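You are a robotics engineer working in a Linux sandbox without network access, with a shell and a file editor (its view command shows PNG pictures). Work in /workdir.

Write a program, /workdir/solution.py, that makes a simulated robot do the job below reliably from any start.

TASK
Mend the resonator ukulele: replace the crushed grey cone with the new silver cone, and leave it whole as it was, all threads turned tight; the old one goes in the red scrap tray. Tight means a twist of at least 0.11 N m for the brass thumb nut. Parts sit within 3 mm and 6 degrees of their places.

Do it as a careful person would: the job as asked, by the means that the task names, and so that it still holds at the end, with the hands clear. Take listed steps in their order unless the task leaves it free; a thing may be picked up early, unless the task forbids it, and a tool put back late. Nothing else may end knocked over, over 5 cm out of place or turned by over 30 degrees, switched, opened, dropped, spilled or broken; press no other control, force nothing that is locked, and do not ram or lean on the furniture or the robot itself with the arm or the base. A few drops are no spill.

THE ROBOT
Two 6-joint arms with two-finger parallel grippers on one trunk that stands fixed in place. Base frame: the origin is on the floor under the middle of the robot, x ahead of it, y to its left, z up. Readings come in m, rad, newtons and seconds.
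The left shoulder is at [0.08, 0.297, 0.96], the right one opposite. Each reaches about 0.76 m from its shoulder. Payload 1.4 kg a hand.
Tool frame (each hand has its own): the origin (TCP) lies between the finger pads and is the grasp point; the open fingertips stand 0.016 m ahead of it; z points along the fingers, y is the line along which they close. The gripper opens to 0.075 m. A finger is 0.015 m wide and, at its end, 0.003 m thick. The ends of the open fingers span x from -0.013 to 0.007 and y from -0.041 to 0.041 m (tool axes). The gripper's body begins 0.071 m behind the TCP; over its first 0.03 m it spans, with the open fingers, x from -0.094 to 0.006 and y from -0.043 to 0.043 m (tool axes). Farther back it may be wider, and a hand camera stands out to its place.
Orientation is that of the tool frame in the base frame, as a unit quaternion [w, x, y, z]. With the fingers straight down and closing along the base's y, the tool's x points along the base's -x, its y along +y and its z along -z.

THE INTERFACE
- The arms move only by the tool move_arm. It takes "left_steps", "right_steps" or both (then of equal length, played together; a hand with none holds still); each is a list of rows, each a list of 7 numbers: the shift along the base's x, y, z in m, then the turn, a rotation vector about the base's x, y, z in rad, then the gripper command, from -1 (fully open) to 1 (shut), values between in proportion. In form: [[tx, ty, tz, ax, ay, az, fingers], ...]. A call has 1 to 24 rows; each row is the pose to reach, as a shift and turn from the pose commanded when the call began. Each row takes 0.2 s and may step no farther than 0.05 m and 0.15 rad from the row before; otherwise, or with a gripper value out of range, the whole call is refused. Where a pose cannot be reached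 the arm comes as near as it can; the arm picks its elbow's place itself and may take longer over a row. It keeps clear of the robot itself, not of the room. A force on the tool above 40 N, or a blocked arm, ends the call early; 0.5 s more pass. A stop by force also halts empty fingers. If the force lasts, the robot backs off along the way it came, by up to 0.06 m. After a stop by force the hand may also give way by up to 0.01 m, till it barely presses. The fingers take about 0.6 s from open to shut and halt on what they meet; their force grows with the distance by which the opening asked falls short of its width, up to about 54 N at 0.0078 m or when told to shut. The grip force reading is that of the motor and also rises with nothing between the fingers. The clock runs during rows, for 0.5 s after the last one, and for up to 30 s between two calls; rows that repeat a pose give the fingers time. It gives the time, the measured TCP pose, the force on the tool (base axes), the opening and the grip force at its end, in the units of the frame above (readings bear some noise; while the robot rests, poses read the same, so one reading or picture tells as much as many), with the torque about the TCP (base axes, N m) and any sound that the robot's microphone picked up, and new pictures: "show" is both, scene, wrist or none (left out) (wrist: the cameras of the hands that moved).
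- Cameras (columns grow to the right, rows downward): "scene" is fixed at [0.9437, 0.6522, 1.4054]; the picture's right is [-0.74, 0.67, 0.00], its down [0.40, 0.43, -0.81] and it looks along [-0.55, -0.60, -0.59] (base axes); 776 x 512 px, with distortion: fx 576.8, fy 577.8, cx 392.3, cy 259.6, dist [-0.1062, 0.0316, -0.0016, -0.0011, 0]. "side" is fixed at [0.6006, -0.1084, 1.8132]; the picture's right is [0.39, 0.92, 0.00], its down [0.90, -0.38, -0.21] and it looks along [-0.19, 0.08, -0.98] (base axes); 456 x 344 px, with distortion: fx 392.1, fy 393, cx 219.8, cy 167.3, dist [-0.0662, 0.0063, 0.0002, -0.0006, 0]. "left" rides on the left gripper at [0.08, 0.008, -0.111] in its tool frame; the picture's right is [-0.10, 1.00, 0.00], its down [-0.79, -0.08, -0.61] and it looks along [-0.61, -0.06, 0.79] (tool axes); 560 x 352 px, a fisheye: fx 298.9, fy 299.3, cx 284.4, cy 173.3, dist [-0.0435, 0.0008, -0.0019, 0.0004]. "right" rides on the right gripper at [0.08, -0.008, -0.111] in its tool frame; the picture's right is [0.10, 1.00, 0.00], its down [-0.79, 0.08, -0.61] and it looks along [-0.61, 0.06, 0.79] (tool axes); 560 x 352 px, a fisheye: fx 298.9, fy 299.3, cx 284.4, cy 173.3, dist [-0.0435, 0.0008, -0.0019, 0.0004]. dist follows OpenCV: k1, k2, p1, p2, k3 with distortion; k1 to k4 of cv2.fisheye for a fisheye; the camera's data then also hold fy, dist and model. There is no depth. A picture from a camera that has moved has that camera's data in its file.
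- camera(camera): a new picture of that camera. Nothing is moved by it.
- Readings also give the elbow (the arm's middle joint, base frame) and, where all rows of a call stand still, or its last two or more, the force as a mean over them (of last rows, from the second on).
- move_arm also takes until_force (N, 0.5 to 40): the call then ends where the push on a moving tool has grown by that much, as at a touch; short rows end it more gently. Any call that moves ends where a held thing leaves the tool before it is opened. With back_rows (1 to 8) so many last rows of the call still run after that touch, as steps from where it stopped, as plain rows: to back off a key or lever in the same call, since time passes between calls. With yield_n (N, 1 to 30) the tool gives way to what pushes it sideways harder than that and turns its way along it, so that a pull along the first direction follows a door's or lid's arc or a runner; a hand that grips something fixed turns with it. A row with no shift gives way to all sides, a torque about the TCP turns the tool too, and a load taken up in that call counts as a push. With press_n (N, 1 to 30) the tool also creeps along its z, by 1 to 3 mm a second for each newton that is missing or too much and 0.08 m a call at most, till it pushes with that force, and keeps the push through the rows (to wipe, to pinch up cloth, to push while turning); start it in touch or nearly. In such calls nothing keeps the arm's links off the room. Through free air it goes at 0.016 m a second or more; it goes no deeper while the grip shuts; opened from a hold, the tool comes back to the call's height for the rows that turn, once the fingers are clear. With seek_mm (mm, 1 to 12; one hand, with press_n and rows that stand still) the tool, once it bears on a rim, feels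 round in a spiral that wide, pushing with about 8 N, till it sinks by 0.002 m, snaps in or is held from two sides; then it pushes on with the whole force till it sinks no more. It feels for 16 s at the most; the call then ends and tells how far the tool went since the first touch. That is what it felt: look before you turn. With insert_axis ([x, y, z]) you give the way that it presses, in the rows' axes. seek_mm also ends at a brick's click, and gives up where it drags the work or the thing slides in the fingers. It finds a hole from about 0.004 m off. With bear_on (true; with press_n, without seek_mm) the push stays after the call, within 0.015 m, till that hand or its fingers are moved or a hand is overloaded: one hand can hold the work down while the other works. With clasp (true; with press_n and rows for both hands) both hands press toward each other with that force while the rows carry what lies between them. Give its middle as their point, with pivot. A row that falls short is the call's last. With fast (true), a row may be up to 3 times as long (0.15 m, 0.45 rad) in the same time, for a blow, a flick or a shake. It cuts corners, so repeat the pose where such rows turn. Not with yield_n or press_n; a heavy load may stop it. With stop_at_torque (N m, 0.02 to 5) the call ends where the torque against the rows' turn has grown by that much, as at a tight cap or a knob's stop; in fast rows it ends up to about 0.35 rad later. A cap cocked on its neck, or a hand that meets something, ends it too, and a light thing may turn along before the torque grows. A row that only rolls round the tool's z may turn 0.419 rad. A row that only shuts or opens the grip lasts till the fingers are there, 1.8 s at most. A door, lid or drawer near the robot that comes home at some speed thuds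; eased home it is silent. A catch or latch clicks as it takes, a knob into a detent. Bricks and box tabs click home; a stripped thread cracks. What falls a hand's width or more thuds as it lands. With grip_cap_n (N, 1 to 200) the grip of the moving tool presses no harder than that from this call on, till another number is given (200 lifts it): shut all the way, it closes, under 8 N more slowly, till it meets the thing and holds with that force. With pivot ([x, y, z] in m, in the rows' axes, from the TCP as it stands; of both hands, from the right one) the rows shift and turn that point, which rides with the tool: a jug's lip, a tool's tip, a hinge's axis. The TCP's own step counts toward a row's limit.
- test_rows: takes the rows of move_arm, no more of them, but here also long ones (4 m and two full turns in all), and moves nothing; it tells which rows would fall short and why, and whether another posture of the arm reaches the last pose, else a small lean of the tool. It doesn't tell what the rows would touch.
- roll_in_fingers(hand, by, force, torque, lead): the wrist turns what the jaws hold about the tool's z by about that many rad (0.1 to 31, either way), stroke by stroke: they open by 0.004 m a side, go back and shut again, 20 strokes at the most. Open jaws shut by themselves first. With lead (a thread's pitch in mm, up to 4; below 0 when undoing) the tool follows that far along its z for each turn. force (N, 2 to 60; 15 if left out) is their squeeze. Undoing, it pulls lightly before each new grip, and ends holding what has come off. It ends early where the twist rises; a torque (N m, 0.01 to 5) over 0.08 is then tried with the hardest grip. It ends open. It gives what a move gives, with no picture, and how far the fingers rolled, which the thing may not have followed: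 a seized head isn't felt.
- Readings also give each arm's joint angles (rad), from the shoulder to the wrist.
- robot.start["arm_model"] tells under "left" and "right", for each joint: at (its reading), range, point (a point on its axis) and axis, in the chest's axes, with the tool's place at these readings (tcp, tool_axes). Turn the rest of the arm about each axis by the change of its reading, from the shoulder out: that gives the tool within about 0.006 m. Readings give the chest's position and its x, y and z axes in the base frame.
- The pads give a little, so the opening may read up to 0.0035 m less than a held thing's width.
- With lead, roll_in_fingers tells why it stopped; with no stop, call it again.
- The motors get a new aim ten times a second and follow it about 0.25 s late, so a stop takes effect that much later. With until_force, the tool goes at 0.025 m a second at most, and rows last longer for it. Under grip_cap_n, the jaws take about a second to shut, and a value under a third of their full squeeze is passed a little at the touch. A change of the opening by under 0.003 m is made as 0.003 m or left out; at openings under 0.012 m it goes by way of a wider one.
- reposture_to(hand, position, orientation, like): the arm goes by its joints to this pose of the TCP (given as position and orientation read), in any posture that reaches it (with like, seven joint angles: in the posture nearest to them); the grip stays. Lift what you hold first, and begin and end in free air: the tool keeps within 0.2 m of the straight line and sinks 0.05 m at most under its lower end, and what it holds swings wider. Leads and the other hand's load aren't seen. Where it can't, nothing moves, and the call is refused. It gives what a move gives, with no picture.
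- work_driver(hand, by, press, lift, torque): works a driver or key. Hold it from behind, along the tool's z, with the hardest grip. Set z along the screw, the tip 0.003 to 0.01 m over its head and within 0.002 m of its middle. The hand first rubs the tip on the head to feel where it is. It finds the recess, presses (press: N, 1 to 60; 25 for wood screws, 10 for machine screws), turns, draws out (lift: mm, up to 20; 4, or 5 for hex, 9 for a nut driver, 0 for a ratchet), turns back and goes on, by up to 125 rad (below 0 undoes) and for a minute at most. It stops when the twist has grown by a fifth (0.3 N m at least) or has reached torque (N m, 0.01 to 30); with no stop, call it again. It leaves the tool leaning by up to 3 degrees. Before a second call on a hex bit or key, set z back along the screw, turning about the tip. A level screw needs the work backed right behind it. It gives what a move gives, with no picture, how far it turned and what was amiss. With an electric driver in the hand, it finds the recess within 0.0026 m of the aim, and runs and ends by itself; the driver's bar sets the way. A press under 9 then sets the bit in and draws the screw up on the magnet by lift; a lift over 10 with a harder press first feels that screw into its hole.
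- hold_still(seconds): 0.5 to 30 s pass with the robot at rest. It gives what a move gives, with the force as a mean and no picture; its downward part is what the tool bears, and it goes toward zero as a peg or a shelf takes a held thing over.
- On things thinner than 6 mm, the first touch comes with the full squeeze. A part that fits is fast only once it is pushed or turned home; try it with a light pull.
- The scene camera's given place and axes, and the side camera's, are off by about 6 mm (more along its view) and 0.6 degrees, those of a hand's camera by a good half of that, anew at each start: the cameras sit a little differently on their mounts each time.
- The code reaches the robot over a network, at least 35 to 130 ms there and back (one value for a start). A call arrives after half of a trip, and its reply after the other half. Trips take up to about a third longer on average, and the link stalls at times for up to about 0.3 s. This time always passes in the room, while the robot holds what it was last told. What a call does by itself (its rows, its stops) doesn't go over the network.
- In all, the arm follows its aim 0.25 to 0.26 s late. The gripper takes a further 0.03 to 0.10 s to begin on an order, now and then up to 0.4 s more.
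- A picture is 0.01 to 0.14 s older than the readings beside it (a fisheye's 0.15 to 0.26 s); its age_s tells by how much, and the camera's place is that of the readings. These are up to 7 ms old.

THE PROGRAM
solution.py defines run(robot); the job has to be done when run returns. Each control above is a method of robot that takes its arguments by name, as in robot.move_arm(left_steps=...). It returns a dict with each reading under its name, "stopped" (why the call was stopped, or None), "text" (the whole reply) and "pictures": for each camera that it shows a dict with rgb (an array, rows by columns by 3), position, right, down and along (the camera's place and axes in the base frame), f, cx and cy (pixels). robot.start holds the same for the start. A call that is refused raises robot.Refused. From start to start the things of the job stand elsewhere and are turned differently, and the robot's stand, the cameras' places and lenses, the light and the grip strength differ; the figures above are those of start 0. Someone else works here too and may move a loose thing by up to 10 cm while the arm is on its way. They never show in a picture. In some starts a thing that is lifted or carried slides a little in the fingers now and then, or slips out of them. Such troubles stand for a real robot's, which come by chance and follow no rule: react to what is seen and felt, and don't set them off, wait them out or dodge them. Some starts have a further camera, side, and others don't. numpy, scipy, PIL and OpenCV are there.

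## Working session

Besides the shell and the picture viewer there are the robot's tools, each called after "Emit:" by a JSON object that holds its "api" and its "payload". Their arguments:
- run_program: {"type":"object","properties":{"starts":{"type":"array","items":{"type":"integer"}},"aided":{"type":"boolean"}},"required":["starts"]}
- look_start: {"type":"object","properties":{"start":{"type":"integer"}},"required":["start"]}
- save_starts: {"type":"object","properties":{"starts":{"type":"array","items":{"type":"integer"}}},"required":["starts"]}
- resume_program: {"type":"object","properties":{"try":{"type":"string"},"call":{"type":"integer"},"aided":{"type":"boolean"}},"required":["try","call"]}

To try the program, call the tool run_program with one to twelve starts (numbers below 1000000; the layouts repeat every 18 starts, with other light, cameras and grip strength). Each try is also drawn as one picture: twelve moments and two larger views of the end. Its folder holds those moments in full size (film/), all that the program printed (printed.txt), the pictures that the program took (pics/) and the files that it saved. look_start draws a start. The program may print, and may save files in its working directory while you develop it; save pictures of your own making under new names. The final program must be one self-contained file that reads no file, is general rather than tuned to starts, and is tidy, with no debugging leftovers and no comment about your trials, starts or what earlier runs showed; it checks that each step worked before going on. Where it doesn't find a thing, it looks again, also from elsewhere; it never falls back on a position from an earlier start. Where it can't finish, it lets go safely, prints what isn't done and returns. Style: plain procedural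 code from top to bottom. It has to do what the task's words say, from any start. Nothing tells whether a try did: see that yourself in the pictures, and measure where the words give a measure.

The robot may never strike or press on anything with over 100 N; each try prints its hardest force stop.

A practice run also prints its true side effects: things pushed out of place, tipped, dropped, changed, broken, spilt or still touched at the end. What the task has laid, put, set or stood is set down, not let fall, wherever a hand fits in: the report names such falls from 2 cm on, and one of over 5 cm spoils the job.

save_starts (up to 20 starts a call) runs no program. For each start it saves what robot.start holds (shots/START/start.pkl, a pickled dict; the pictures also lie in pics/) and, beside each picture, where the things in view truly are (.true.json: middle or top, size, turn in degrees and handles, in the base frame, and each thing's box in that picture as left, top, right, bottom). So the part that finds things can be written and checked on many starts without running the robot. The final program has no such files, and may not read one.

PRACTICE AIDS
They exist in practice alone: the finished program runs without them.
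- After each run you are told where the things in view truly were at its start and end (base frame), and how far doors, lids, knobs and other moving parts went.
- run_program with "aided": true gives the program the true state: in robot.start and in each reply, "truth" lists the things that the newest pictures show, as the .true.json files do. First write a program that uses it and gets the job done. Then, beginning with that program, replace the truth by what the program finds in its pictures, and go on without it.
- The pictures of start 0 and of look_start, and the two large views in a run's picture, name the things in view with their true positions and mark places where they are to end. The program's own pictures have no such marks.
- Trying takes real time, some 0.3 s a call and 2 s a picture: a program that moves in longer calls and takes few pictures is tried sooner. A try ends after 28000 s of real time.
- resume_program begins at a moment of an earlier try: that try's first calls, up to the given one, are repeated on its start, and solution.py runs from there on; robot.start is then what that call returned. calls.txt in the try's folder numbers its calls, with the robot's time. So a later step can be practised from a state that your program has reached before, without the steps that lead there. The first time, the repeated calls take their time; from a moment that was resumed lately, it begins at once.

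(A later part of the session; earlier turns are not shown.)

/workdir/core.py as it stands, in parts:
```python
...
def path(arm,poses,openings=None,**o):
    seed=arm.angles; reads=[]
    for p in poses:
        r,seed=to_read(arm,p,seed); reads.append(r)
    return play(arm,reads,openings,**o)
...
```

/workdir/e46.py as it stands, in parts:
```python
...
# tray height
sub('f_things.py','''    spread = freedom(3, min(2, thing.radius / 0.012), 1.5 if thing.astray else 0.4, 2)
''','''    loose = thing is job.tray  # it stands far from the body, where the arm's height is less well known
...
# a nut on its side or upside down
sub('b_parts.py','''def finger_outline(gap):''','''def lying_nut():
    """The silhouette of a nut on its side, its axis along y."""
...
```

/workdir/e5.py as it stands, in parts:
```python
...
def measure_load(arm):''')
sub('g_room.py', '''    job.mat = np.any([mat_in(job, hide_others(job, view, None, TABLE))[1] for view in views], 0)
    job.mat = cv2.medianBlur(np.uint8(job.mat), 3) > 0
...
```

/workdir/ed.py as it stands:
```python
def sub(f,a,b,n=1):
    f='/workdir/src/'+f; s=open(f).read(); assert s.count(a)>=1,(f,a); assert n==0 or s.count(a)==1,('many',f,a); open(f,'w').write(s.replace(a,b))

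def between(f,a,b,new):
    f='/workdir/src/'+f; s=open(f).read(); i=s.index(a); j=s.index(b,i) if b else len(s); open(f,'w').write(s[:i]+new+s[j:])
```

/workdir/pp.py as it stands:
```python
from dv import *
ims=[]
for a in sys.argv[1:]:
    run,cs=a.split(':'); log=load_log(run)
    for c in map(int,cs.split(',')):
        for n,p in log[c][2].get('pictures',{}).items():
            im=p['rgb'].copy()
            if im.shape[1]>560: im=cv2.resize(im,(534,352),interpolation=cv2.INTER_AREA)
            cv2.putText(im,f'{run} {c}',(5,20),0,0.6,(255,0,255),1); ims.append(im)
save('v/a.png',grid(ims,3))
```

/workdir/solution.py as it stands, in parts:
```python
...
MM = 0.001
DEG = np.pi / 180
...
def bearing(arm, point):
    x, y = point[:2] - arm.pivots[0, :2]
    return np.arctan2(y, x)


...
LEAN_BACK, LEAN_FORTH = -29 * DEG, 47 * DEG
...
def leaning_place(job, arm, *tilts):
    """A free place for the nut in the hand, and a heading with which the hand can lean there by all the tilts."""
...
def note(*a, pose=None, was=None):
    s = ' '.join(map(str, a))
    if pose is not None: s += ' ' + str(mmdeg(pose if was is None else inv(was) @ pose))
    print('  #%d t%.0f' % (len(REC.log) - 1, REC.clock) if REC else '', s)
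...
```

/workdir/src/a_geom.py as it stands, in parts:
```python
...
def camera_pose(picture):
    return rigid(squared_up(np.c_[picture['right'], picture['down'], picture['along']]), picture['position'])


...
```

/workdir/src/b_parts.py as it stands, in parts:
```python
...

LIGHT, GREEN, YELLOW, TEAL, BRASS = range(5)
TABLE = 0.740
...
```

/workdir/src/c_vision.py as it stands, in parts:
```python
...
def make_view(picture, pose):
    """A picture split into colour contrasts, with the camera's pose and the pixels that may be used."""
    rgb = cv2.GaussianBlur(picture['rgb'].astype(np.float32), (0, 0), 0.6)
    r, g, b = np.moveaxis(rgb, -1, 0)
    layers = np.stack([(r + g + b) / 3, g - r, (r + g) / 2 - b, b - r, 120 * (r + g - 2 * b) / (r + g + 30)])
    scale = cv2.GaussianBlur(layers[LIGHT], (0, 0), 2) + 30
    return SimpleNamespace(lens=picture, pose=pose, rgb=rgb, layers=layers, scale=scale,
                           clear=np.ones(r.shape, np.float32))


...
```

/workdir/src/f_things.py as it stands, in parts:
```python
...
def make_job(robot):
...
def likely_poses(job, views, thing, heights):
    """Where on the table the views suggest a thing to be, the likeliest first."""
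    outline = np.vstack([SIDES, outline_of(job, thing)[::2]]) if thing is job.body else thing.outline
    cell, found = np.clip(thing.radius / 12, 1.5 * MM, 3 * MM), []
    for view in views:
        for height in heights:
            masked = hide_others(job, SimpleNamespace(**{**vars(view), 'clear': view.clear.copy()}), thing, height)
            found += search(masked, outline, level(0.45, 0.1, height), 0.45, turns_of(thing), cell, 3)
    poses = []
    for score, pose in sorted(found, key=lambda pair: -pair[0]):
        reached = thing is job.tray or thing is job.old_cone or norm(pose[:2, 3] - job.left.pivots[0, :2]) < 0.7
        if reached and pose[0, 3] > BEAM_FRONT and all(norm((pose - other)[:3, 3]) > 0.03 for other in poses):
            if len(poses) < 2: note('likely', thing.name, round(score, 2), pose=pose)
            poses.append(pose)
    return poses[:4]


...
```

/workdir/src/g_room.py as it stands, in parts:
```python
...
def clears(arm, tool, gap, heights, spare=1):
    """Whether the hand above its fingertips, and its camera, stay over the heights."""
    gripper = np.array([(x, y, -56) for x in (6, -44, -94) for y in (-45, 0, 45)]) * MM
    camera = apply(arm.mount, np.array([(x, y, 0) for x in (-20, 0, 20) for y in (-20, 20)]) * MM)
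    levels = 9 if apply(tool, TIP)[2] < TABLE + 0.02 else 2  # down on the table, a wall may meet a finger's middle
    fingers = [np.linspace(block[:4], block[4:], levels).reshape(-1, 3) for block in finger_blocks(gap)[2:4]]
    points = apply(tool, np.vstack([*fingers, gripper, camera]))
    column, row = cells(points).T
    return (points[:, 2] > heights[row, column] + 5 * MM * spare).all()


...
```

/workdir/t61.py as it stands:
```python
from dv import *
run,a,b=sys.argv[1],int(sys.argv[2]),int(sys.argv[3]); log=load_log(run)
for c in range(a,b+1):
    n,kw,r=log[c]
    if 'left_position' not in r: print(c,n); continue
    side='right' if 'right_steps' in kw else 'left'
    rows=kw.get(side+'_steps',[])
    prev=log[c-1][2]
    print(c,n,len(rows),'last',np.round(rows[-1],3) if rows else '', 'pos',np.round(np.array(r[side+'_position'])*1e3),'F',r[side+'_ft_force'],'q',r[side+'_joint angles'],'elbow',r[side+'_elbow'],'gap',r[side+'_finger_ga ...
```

```bash
cd /workdir && python3 t61.py 047_start1 283 288 | cut -c1-170; python3 t61.py 047_start1 448 455 | cut -c1-170; python3 t61.py 047_start1 634 640 | cut -c1-170; for s in 0 4 7; do echo == $s; grep -v "TRUE\|  ease\| ease \|tighten\|OFF\|spun\|sight body\|held \| grip \|new cone" runs/047_start$s/notes.txt | sed -n '/STEP 22/,$p' | grep -A22 "lifted" | cut -c1-120 | awk 'NR<24' | grep -v " eased 0"; done; python3 pp.py 047_start1:283,448 047_start0:247
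```

```text
283 move_arm 4 last [ 0.001 -0.003 -0.009  0.161  0.072 -0.01   0.253] pos [389. 442. 782.] F [0.2, -0.4, 0.4] q [-0.291, 0.602, 0.0, 1.869, 0.702, 1.557, -1.435] elbow [
284 move_arm 4 last [ 0.002 -0.001 -0.023  0.469  0.209 -0.017  0.253] pos [387. 446. 764.] F [-3.1, 4.2, 6.7] q [-0.096, 0.848, 0.0, 1.738, 0.768, 2.061, -1.197] elbow [
285 move_arm 2 last [ 0.002 -0.004  0.002 -0.017 -0.009  0.009  0.253] pos [386. 445. 766.] F [-0.3, 7.4, 4.1] q [-0.094, 0.853, 0.0, 1.726, 0.789, 2.058, -1.183] elbow [
286 move_arm 3 last [-0.    -0.     0.002 -0.     0.001  0.     0.253] pos [386. 445. 766.] F [-0.3, 6.4, -0.1] q [-0.094, 0.852, 0.0, 1.73, 0.787, 2.058, -1.182] elbow [
287 move_arm 3 last [0.    0.    0.    0.    0.    0.    0.787] pos [386. 445. 766.] F [-2.8, 5.9, -0.1] q [-0.093, 0.852, 0.0, 1.728, 0.789, 2.065, -1.182] elbow [0.278,
288 move_arm 3 last [0.    0.    0.    0.    0.    0.    0.509] pos [386. 445. 766.] F [-1.2, 5.4, -0.8] q [-0.093, 0.852, 0.0, 1.728, 0.787, 2.065, -1.182] elbow [0.278,
448 move_arm 4 last [ 0.001 -0.001 -0.009  0.161  0.071 -0.004  0.253] pos [392. 443. 780.] F [-0.9, 0.4, 0.0] q [-0.291, 0.618, 0.0, 1.855, 0.7, 1.559, -1.435] elbow [0.
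449 move_arm 4 last [ 0.002 -0.002 -0.023  0.469  0.209 -0.017  0.253] pos [393. 448. 765.] F [-2.7, 5.2, 8.6] q [-0.098, 0.864, 0.0, 1.707, 0.782, 2.066, -1.204] elbow [
450 move_arm 2 last [-0.001 -0.006  0.002 -0.02  -0.011  0.015  0.253] pos [391. 446. 765.] F [-2.2, 9.8, 5.8] q [-0.094, 0.866, 0.0, 1.703, 0.798, 2.065, -1.178] elbow [
451 move_arm 3 last [-0.     0.     0.001  0.     0.001  0.     0.253] pos [390. 446. 766.] F [0.6, 8.2, 4.2] q [-0.094, 0.862, 0.0, 1.707, 0.798, 2.065, -1.175] elbow [0
452 move_arm 3 last [-0.     0.     0.001  0.     0.001  0.     0.253] pos [390. 446. 766.] F [1.0, 8.6, 4.5] q [-0.094, 0.86, 0.0, 1.709, 0.794, 2.065, -1.171] elbow [0.
453 move_arm 3 last [-0.     0.     0.001  0.     0.001  0.     0.253] pos [390. 446. 767.] F [0.3, 7.3, -0.3] q [-0.094, 0.859, 0.0, 1.71, 0.794, 2.066, -1.171] elbow [0
454 move_arm 3 last [0.    0.    0.    0.    0.    0.    0.787] pos [390. 446. 767.] F [-0.1, 8.8, -0.2] q [-0.093, 0.857, 0.0, 1.714, 0.791, 2.066, -1.171] elbow [0.279,
455 move_arm 3 last [0.    0.    0.    0.    0.    0.    0.533] pos [390. 446. 766.] F [1.0, 7.5, 0.5] q [-0.093, 0.853, 0.0, 1.721, 0.78, 2.066, -1.171] elbow [0.278, 0.
634 move_arm 5 last [-0.001  0.    -0.049 -0.001 -0.001  0.     0.787] pos [373. 433. 754.] F [-2.8, -0.8, 12.0] q [-0.36, 0.606, 0.0, 1.984, 0.581, 1.395, -1.515] elbow 
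635 move_arm 2 last [ 0.002  0.     0.003  0.01   0.006 -0.006  0.787] pos [374. 432. 755.] F [-2.5, -0.4, 5.1] q [-0.353, 0.609, 0.0, 1.976, 0.592, 1.405, -1.51] elbow [
636 move_arm 3 last [0.    0.    0.    0.    0.    0.    0.253] pos [370. 432. 756.] F [-0.2, 0.0, 2.6] q [-0.356, 0.607, 0.0, 1.976, 0.606, 1.405, -1.506] elbow [0.2202,
637 move_arm 5 last [ 0.     0.     0.035 -0.    -0.    -0.     0.253] pos [374. 432. 787.] F [0.5, 0.8, -0.7] q [-0.356, 0.527, 0.0, 1.951, 0.695, 1.4, -1.51] elbow [0.2
638 move_arm 4 last [ 0.     0.001 -0.008  0.158  0.066 -0.001  0.253] pos [375. 432. 780.] F [-0.9, 0.0, 1.0] q [-0.274, 0.564, 0.0, 1.95, 0.663, 1.559, -1.431] elbow [0
639 move_arm 4 last [ 0.002 -0.002 -0.023  0.472  0.203 -0.017  0.253] pos [375. 431. 763.] F [0.5, -0.5, 3.1] q [-0.101, 0.752, 0.0, 1.859, 0.691, 1.939, -1.229] elbow [
640 move_arm 3 last [ 0.     0.     0.     0.     0.     0.    -0.008] pos [376. 430. 763.] F [-2.2, 0.9, 2.0] q [-0.099, 0.754, 0.0, 1.855, 0.695, 1.939, -1.227] elbow [
== 0
  #246 t605 lifted [  -0.4    0.1    8.7    0.1   -0.3 -179. ]
  #247 t609 spot thumb nut 57 of 57 green 21
  #247 t609 raised: the place for the thumb nut is taken
  #247 t609 TROUBLE the place for the thumb nut is taken
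  #248 t613 spot thumb nut 57 of 57 green 54
  #251 t618 sight thumb nut 0.77 34 [-0.7 -1.3  0.4 -0.1  0.  -0. ]
  #267 t647 swing 10 -116 112
  #268 t651 sight thumb nut 0.55 24 [ 1.   0.2 -0.   0.   0.   0. ]
  #269 t653 sight thumb nut 0.68 30 [-1.5  1.   0.3 -0.1 -0.  -0. ]
  #272 t656 shut thumb nut 0.0149 38.6 [ 0.6  0.3  1.6 -0.   0.1 -0.3]
  #286 t684 nut height 0.89 39 1.1
  #355 t856 nut height 0.84 37 1.7
  #400 t937 nut height 0.84 37 1.4
  #404 t942 shut thumb nut 0.0139 32.6 [ 0.3 -0.9  0.3  0.1 -0.   0.3]
  #405 t944 lifted [  -0.8   -0.3    9.9   -0.1   -0.2 -178.6]
  #406 t949 spot thumb nut 57 of 57 green 57
  #409 t953 sight thumb nut 1.0 44 [-0.7 -0.7 -0.6 -0.  -0.  -0. ]
  #410 t954 sight thumb nut 1.0 44 [ 0.7 -0.4 -0.4 -0.1  0.   0. ]
  #413 t958 shut thumb nut 0.0139 32.5 [ 0.2 -0.1  0.8 -0.4  0.2  0.3]
  #421 t981 back in seat 0.11 [-0.  0.  0. -0.  0. -0.]
== 4
  #255 t612 lifted [ -0.3   1.6   8.2   0.1   0.1 178.7]
  #256 t617 spot thumb nut 57 of 57 green 57
  #260 t622 sight thumb nut 1.0 44 [-0.6 -1.6 -0.2 -0.  -0.   0. ]
  #261 t624 sight thumb nut 1.0 44 [ 0.2  0.  -0.4 -0.1 -0.  -0. ]
  #264 t628 shut thumb nut 0.0148 36.2 [ 0.1 -0.3 -0.2  0.1  0.5  0.1]
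  #273 t651 back in seat 0.14 [ 0.  0.  0.  0.  0. -0.]
  #273 t651 askew thumb nut 0 0.95 [369.8 326.2 739.5 -17.   -0.5   0.1]
  #273 t651 askew thumb nut 3.141592653589793 2.58 [371.  327.8 737.    2.5   3.9 -88.1]
  #274 t666 sight thumb nut 0.92 33 [ 0.7 -0.6 -0.   0.  -0.   1.5]
  #277 t669 shut thumb nut 0.014 30.0 [-0.9 -0.8 -0.5  0.1 -0.   0. ]
  #286 t691 back in seat 0.14 [ 0.  0.  0.  0.  0. -0.]
  #286 t691 askew thumb nut 0 2.59 [361.8 328.  738.    4.7  -0.8   0. ]
  #286 t691 askew thumb nut 3.141592653589793 1.56 [361.9 329.2 735.   14.   -1.3   3.6]
  #286 t691 raised: a thumb nut does not turn tight
  #286 t691 TROUBLE a thumb nut does not turn tight
  #302 t732 swing 10 -112 116
  #303 t736 sight thumb nut 0.84 37 [ 0.5 -1.   0.2  0.  -0.  -0. ]
  #304 t738 sight thumb nut 0.02 1 [-0.  -0.1 -0.   0.  -0.   0. ]
  #304 t738 raised: the thumb nut is no longer where it was
  #304 t738 TROUBLE the thumb nut is no longer where it was
  #320 t768 swing 10 -112 116
  #321 t772 sight thumb nut 0.95 42 [-5.6 75.8 -0.1  0.  -0.  -0. ]
  #322 t774 sight thumb nut 0.98 43 [-1.5  0.5 -0.1  0.  -0.  -0. ]
== 7
  #246 t604 lifted [  1.2   0.8   9.   -0.2   0.2 171.9]
  #247 t609 spot thumb nut 57 of 57 green 57
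  #250 t614 sight thumb nut 0.98 43 [ 0.4 -1.2 -0.3 -0.   0.  -0. ]
  #251 t615 sight thumb nut 0.91 40 [-0.   1.8 -0.3 -0.1 -0.  -0. ]
  #254 t619 shut thumb nut 0.0148 44.9 [ 1.3  0.5 -1.   0.   0.3 -0.2]
  #263 t644 back in seat 0.09 [-0.  0.  0.  0. -0.  0.]
  #263 t644 askew thumb nut 0 1.06 [509.3 364.3 828.8 -32.7   9.8   0. ]
  #263 t644 askew thumb nut 3.141592653589793 2.64 [405.9 249.9 740.3  -0.2  -2.6 -53.2]
  #264 t658 sight thumb nut 0.97 35 [-0.2 -2.3 -0.3  0.1 -0.  -0. ]
  #267 t661 shut thumb nut 0.0141 38.0 [2.3 0.  1.7 0.  0.1 0.1]
  #275 t681 back in seat 0.09 [-0.  0.  0.  0. -0.  0.]
  #275 t681 askew thumb nut 0 2.48 [401.6 244.4 740.   -5.1   0.7  -0. ]
  #275 t681 askew thumb nut 3.141592653589793 1.0 [386.4 248.4 771.9  -7.2   1.6 -74.9]
  #275 t681 raised: a thumb nut does not turn tight
  #275 t681 TROUBLE a thumb nut does not turn tight
  #291 t722 swing 15 -108 112
  #292 t726 sight thumb nut 0.82 36 [-0.1  0.6  0.1 -0.  -0.   0. ]
  #293 t728 sight thumb nut 0.75 33 [-1.5  0.2  0.3 -0.  -0.1 -0. ]
  #296 t731 shut thumb nut 0.0142 38.0 [ 0.5  0.2  0.9  0.  -0.2  0. ]
  #311 t767 nut height 1.0 44 5.8
```

View /workdir/v/a.png

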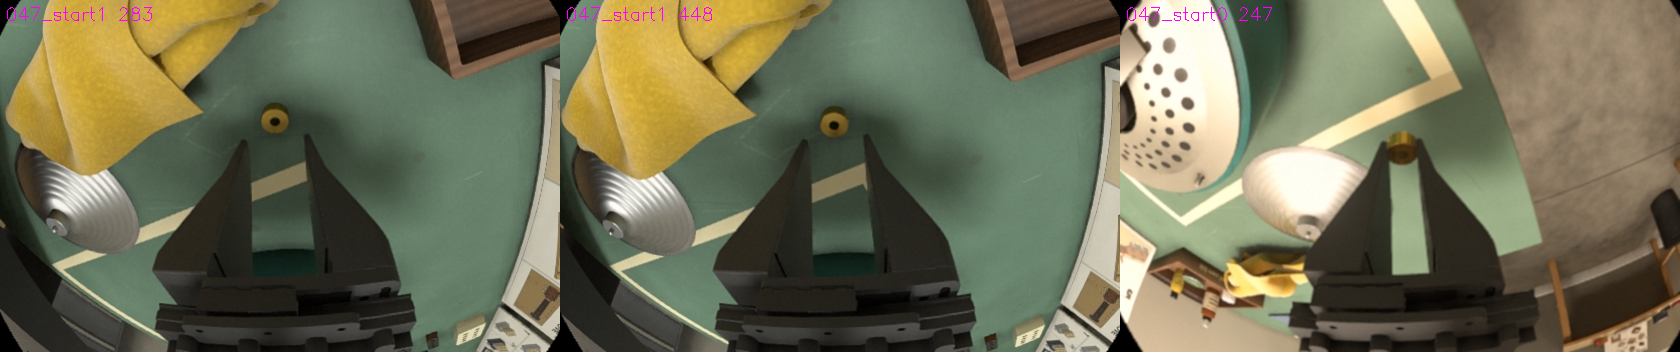

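```bash
cd /workdir && cat > e49.py <<'EOF'
from ed import *
sub('g_room.py', "    gripper = np.array([(x, y, -56) for x in (6, -44, -94) for y in (-45, 0, 45)]) * MM\n",
"    corners = ((6, -56), (-44, -56), (-94, -56), (-94, -80), (-100, -105), (-110, -130))\n    gripper = np.array([(x, y, z) for x, z in corners for y in (-45, 0, 45)]) * MM\n")
EOF
python3 e49.py && cat > t71.py <<'EOF'
import dv, sys, pickle, time
from dv import *
dv.note=lambda *a,**k:None
for s in range(18):
    ds=[d for d in sorted(dv._g.glob('/workdir/runs/04[345]_start*')) if int(d.split('start')[1])%18==s]
    out=[]
    for k in (2,11):
        try: call,job=pickle.load(open(ds[0]+'/step%02d.pkl'%k,'rb'))
        except Exception as e: out.append('--'); continue
        arm=job.left; arm.load=job.nuts[0] if k<11 else job.nuts[1]; r=[]
        for tilts in ((LEAN_BACK,20*DEG),(LEAN_FORTH,0)):
            try:
                spot,h=leaning_place(job,arm,*tilts); r.append('%3.0f,%4.0f s%4.0f'%(spot[0,3]*1e3,spot[1,3]*1e3,(h-bearing(arm,spot[:3,3]))/DEG))
            except Trouble: r.append('     NONE     ')
        out.append(' / '.join(r))
    print(s,' | '.join(out),flush=True)
EOF
python3 t71.py; cat build.py; python3 build.py; python3 -m pyflakes solution.py 2>&1 | head; awk 'length>120' solution.py | head; grep -n "note\|truth\|print" solution.py
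```

```text
0 402, 376 s  60 / 418, 376 s   0 | 422, 372 s  75 / 422, 372 s   0
1 390, 476 s -90 / 378, 416 s  60 | 434, 484 s -75 / 506, 412 s -40
2 422, 352 s -60 / 422, 352 s -40 | 414, 348 s -60 / 390, 256 s   0
3 274,  88 s -40 / 406, 336 s  40 | 270,  60 s -40 / 314,   0 s   0
4 358, 328 s  90 / 374, 328 s   0 | 366, 328 s  40 / 342, -44 s   0
5 370, 388 s  60 / 370, 388 s   0 | 342, 196 s  75 / 346, -44 s   0
6 390, 256 s  60 / 370, 336 s -40 | 386, 352 s -60 / 386, 352 s   0
7 406, 248 s -90 / 406, 248 s  40 | 382, 164 s -60 / 382, 164 s -60
8      NONE      / 494, 384 s  40 | 298,  40 s -60 / 338, -12 s   0
9 342, 268 s  75 / 358, 264 s  40 | 358, 264 s  40 / 514, 332 s   0
10 422, 356 s -60 / 422, 356 s -90 | 510, 148 s  90 / 510, 148 s -60
11 318, 492 s -90 / 370, 476 s -40 | 274,  72 s -40 / 274,  72 s -40
12 358, 352 s  40 / 382, 416 s  60 | 350, -28 s -90 / 350, -28 s   0
13 390, 344 s -60 / 498, 428 s  40 | 390, 340 s -60 / 390, 340 s  20
14 354, 332 s  60 / 386, 332 s   0 | 358, 260 s  60 / 366, -44 s  40
15 358, 328 s  60 / 390, 336 s   0 | 394, 336 s  60 / 394, 336 s   0
16 386, 196 s  60 / 386, 196 s  60 | 382,  40 s -90 / 382,  40 s -40
17 346, 396 s -40 / 346, 396 s  60 | 530, 232 s  90 / 346, 396 s   0
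"""build.py [dev] [last=N] [resume=run:step] [extra=file]"""
import sys, glob, re
o = dict(a.split('=') if '=' in a else (a, 1) for a in sys.argv[1:])
s = ''.join(open(f).read() for f in sorted(glob.glob('/workdir/src/[a-y]_*.py')))
if 'dev' in o:
    r = o.get('resume'); r = (r.split(':')[0], int(r.split(':')[1])) if r else None
    s += open('/workdir/src/z_dev.py').read() + f"LAST = {o.get('last', 99)}\nRESUME = {r!r}\nRETRY = {'noretry' not in o}\nEXTRA = {o.get('extra')!r}\nDROPS = [{o.get('drops', '')}]\n"
    if r:
        import pickle
        for f in sorted(glob.glob(f'/workdir/runs/{r[0]}*/step%02d.pkl' % r[1])): print(f.split('/')[3], 'resume at call', pickle.load(open(f, 'rb'))[0])
else:
    s = re.sub(r'(?m)^ *(if [^:\n]*: )?(note|truth)\(.*\n', '', s)
compile(s, 'solution.py', 'exec'); open(o.get('out', '/workdir/solution.py'), 'w').write(s); print(s.count('\n'), 'lines')
1743 lines
python3.13: No module named pyflakes
932:def footprint(points, margin=0.0):
964:    table = footprint(np.c_[MAP_X[wide], MAP_Y[wide]])
968:        job.clutter &= ~footprint(apply(thing.pose, thing.hull[0]), 20 * MM)
978:                heights = np.maximum(heights, z * footprint(points))
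980:        heights[footprint(apply(job.body.pose, job.new_cone.hull[0]))] = DECK
991:        free &= ~footprint(apply(pose, thing.hull[0]), 8 * MM)
996:    cost -= 0.6 * np.minimum(room_in(~footprint(apply(job.body.pose, job.body.hull[0]))), 0.075)
1011:    area = footprint(apply(spot, part.hull[0]), 0 if part is job.plate else 8 * MM)
1137:    taken = (heights > TABLE) & (MAP_X > BEAM_FRONT + 2 * CELL) & ~footprint(rim, CELL)
1140:        if not (taken & footprint(apply(end, rim))).any() and clears(arm, end @ tool, part.width, heights, 0):
1338:    job.clutter &= ~footprint(apply(thing.pose, thing.hull[0]), 20 * MM)
1742:            print(f'Stopped, as {mishap}. Not done:', '; '.join(words for words, *_ in steps[k:]))
```

```bash
cd /workdir && cat > lint.py <<'EOF'
import ast, builtins, re
src=open('/workdir/solution.py').read(); tree=ast.parse(src)
top=set(dir(builtins))
for n in tree.body:
    if isinstance(n,(ast.FunctionDef,ast.ClassDef)): top.add(n.name)
    elif isinstance(n,(ast.Import,ast.ImportFrom)): top|={(a.asname or a.name) for a in n.names}
    else: top|={m.id for m in ast.walk(n) if isinstance(m,ast.Name) and isinstance(m.ctx,ast.Store)}
loads={m.id for m in ast.walk(tree) if isinstance(m,ast.Name) and isinstance(m.ctx,ast.Load)}
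print('unused top:',[t for t in top-set(dir(builtins))-loads])
for f in tree.body:
    if isinstance(f,ast.FunctionDef):
        st={m.id for m in ast.walk(f) if isinstance(m,ast.Name) and isinstance(m.ctx,ast.Store)}|{m.arg for m in ast.walk(f) if isinstance(m,ast.arg)}|{m.name for m in ast.walk(f) if isinstance(m,(ast.FunctionDef,ast.ExceptHandler)) and m is not f and m.name}
        ld={m.id for m in ast.walk(f) if isinstance(m,ast.Name) and isinstance(m.ctx,ast.Load)}
        if st-ld-{'_'}: print(f.name,'unused',st-ld-{'_'})
        if ld-st-top: print(f.name,'UNDEFINED',ld-st-top)
attrs=re.findall(r'(?:arm|job|part|nut|thing|found|view|swing|grip)\.(\w+)',src)
print('rare attrs',[a for a in set(attrs) if len(re.findall(r'\b'+a+r'\b',src))<2])
EOF
python3 lint.py; sed -n 1,14p solution.py; grep -n "#" solution.py | cut -c1-150 | grep -v "# ------" ; sed -n '/^def spin/,/^def nut_height/p' solution.py
```

```text
unused top: ['run', 'YELLOW']
likely_poses unused {'score'}
rare attrs []
from contextlib import suppress
from types import SimpleNamespace

import cv2
import numpy as np
from numpy.linalg import inv, norm
from scipy.ndimage import map_coordinates
from scipy.optimize import least_squares
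from scipy.spatial.transform import Rotation

MM = 0.001
DEG = np.pi / 180
UP = np.array([0.0, 0.0, 1.0])

96:# An outline is rows of: point, direction along it, colour layer, the sign of that layer's rise outward,
97:# and from where the edge shows (1: from outside only, -1: from inside only, 0: from everywhere).
174:# The body's frame is on its deck, in the middle of the well, x toward the neck; the seated plate shares it.
183:# A loose part's frame is in the middle of its underside; the plate's strap and the bridge's saddle run along y.
402:# Errors of an arm: six joint offsets, the sag of three joints under the arm's weight, and a height.
710:    loose = thing is job.tray  # it stands far from the body, where the arm's height is less well known
756:    if part.name.endswith('cone'):  # the well's edge looks like a cone's rim
966:    job.flat |= np.roll(job.flat, -12, axis=1) & ~table  # the plate may stand a little over the front edge
1023:    levels = 9 if apply(tool, TIP)[2] < TABLE + 0.02 else 2  # down on the table, a wall may meet a finger's middle
1102:    if is_nut(part):  # too small for a picture to tell how far off it is, so its height is kept
1240:    if arm.load.outline is not CONE:  # the well's edge would be taken for the cone's
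1363:SLOW = 0.135  # radians a row
1463:    if nut.bias is None:  # the first picture shows the nut as it is when tight
1558:        press_home(job, arm, seat @ level(0, MM, 0))  # a nut seems that much nearer to the camera than it is
1569:        if down and tries:  # upside down, a nut slides down its stud without taking the thread
1644:    for _ in range(2):  # a close look at the tray may speak for the other arm
def spin(job, arm, nut, swing, rise):
    """Run a nut along its thread by quick strokes, as long as the fingers keep finding it."""
    for k, (start, end) in enumerate(strokes(swing, rise)):
        back = arc(job, nut, swing, heading_now(arm, swing), start, swing_step(swing.tilt))
        forth = arc(job, nut, swing, start, end, swing_step(swing.tilt))
        squeeze = 8 * MM if rise > 0 and k == 0 else 12 * MM
        with suppress(Trouble):
            follow(arm, back + forth, [23 * MM] * len(back) + [squeeze] * len(forth), fast=True)
        if arm.reply['stopped'] or not squeeze + 1.2 * MM < arm.gap < 17.5 * MM:
            break


def ease(job, arm, nut, swing, rise):
    """Turn a nut that may be loose on its stud: slowly, bearing down on it, and at rest while the fingers move."""
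    for start, end in strokes(swing, rise):
        back = arc(job, nut, swing, heading_now(arm, swing), start, SLOW)
        follow(arm, back + back[-1:] * 4, [26 * MM] * (len(back) + 1) + [12 * MM] * 3)
        if not 13.2 * MM < arm.gap < 17.5 * MM:
            break
        with suppress(Trouble):
            follow(arm, arc(job, nut, swing, start, end, SLOW, 0.5 * MM))
        set_fingers(arm, 26 * MM)


def tighten(job, arm, nut, swing):
    """Turn a nut slowly till it twice in a row stops the wrist; whether it did."""
    start, stops = np.clip(swing.low + 1.2, swing.ahead, swing.high), 0
    for _ in range(int(4 * np.pi / (start - swing.low)) + 2):
        back = arc(job, nut, swing, heading_now(arm, swing), start, swing_step(swing.tilt))
        follow(arm, back, [26 * MM] * len(back), fast=True)
        nudge(arm, back[-1])
        play(arm, [arm.aim] * 4, [0.0] * 4, grip_cap_n=45)
        gripped = 12 * MM < arm.gap < 17.5 * MM
        if gripped:
            follow(arm, arc(job, nut, swing, start, swing.low, SLOW), stop_at_torque=0.18)
            stopped, turned = bool(arm.reply['stopped']), start - heading_now(arm, swing)
            stops = stops + 1 if stopped and turned < 0.7 else int(stopped)
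        set_fingers(arm, 26 * MM, grip_cap_n=200)
        if stops == 2 or not gripped:
            break
    return stops == 2


def nut_height(job, arm, nut):
```

```bash
cd /workdir && cat > e50.py <<'EOF'
from ed import *
sub('b_parts.py', "LIGHT, GREEN, YELLOW, TEAL, BRASS = range(5)", "LIGHT, GREEN, TEAL, BRASS = range(4)")
sub('c_vision.py', "g - r, (r + g) / 2 - b, b - r,", "g - r, b - r,")
sub('f_things.py', "    for score, pose in sorted(found, key=lambda pair: -pair[0]):", "    for _, pose in sorted(found, key=lambda pair: -pair[0]):")
sub('f_things.py', "note('likely', thing.name, round(score, 2), pose=pose)", "note('likely', thing.name, round(_, 2), pose=pose)")
sub('a_geom.py', "from contextlib import suppress\n", '''"""Mend the resonator ukulele: swap its crushed cone for the new one, and put it together again.

The things are found by fitting their outlines to the pictures of the hand cameras, and each arm's pose errors are
learnt from pictures of the ukulele. The left hand then takes off the three thumb nuts, the cover plate and the bridge,
the hand that reaches better lays the crushed cone in the tray, and the left hand seats the new cone and puts the rest
back. Each step is checked by sight or by feel; after a mishap the parts are looked for afresh and it is done again.
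"""
from contextlib import suppress
''')
EOF
python3 e50.py && python3 build.py && python3 lint.py && awk 'length>120' solution.py | head -3; grep -n "layers\b" solution.py; cp solution.py final_048.py; cp -r src src_bak_048; python3 - <<'EOF'
import pickle,sys
sys.path.insert(0,'/workdir')
import solution as S, numpy as np
st=pickle.load(open('/workdir/shots/3/start.pkl','rb'))
from types import SimpleNamespace
job=S.make_job(SimpleNamespace(start=st))
views=[S.make_view(st['pictures'][n],S.camera_pose(st['pictures'][n])) for n in ('scene','side') if n in st['pictures']]
print(S.likely_poses(job,views,job.body,[S.DECK])[0][:3,3])
EOF
```

```text
1750 lines
unused top: ['run']
rare attrs []
213:    layers = np.stack([(r + g + b) / 3, g - r, b - r, 120 * (r + g - 2 * b) / (r + g + 30)])
214:    scale = cv2.GaussianBlur(layers[LIGHT], (0, 0), 2) + 30
215:    return SimpleNamespace(lens=picture, pose=pose, rgb=rgb, layers=layers, scale=scale,
251:    clear, scale, *layers = top_down(view, [view.clear, view.scale, *view.layers], middle, size + span, cell)
255:        flat = cv2.GaussianBlur(layers[layer], (0, 0), 1.0)
299:        profile[shape[:, 6] == layer] = sample(view.layers[layer], track[shape[:, 6] == layer])
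[0.441 0.139 0.798]
```

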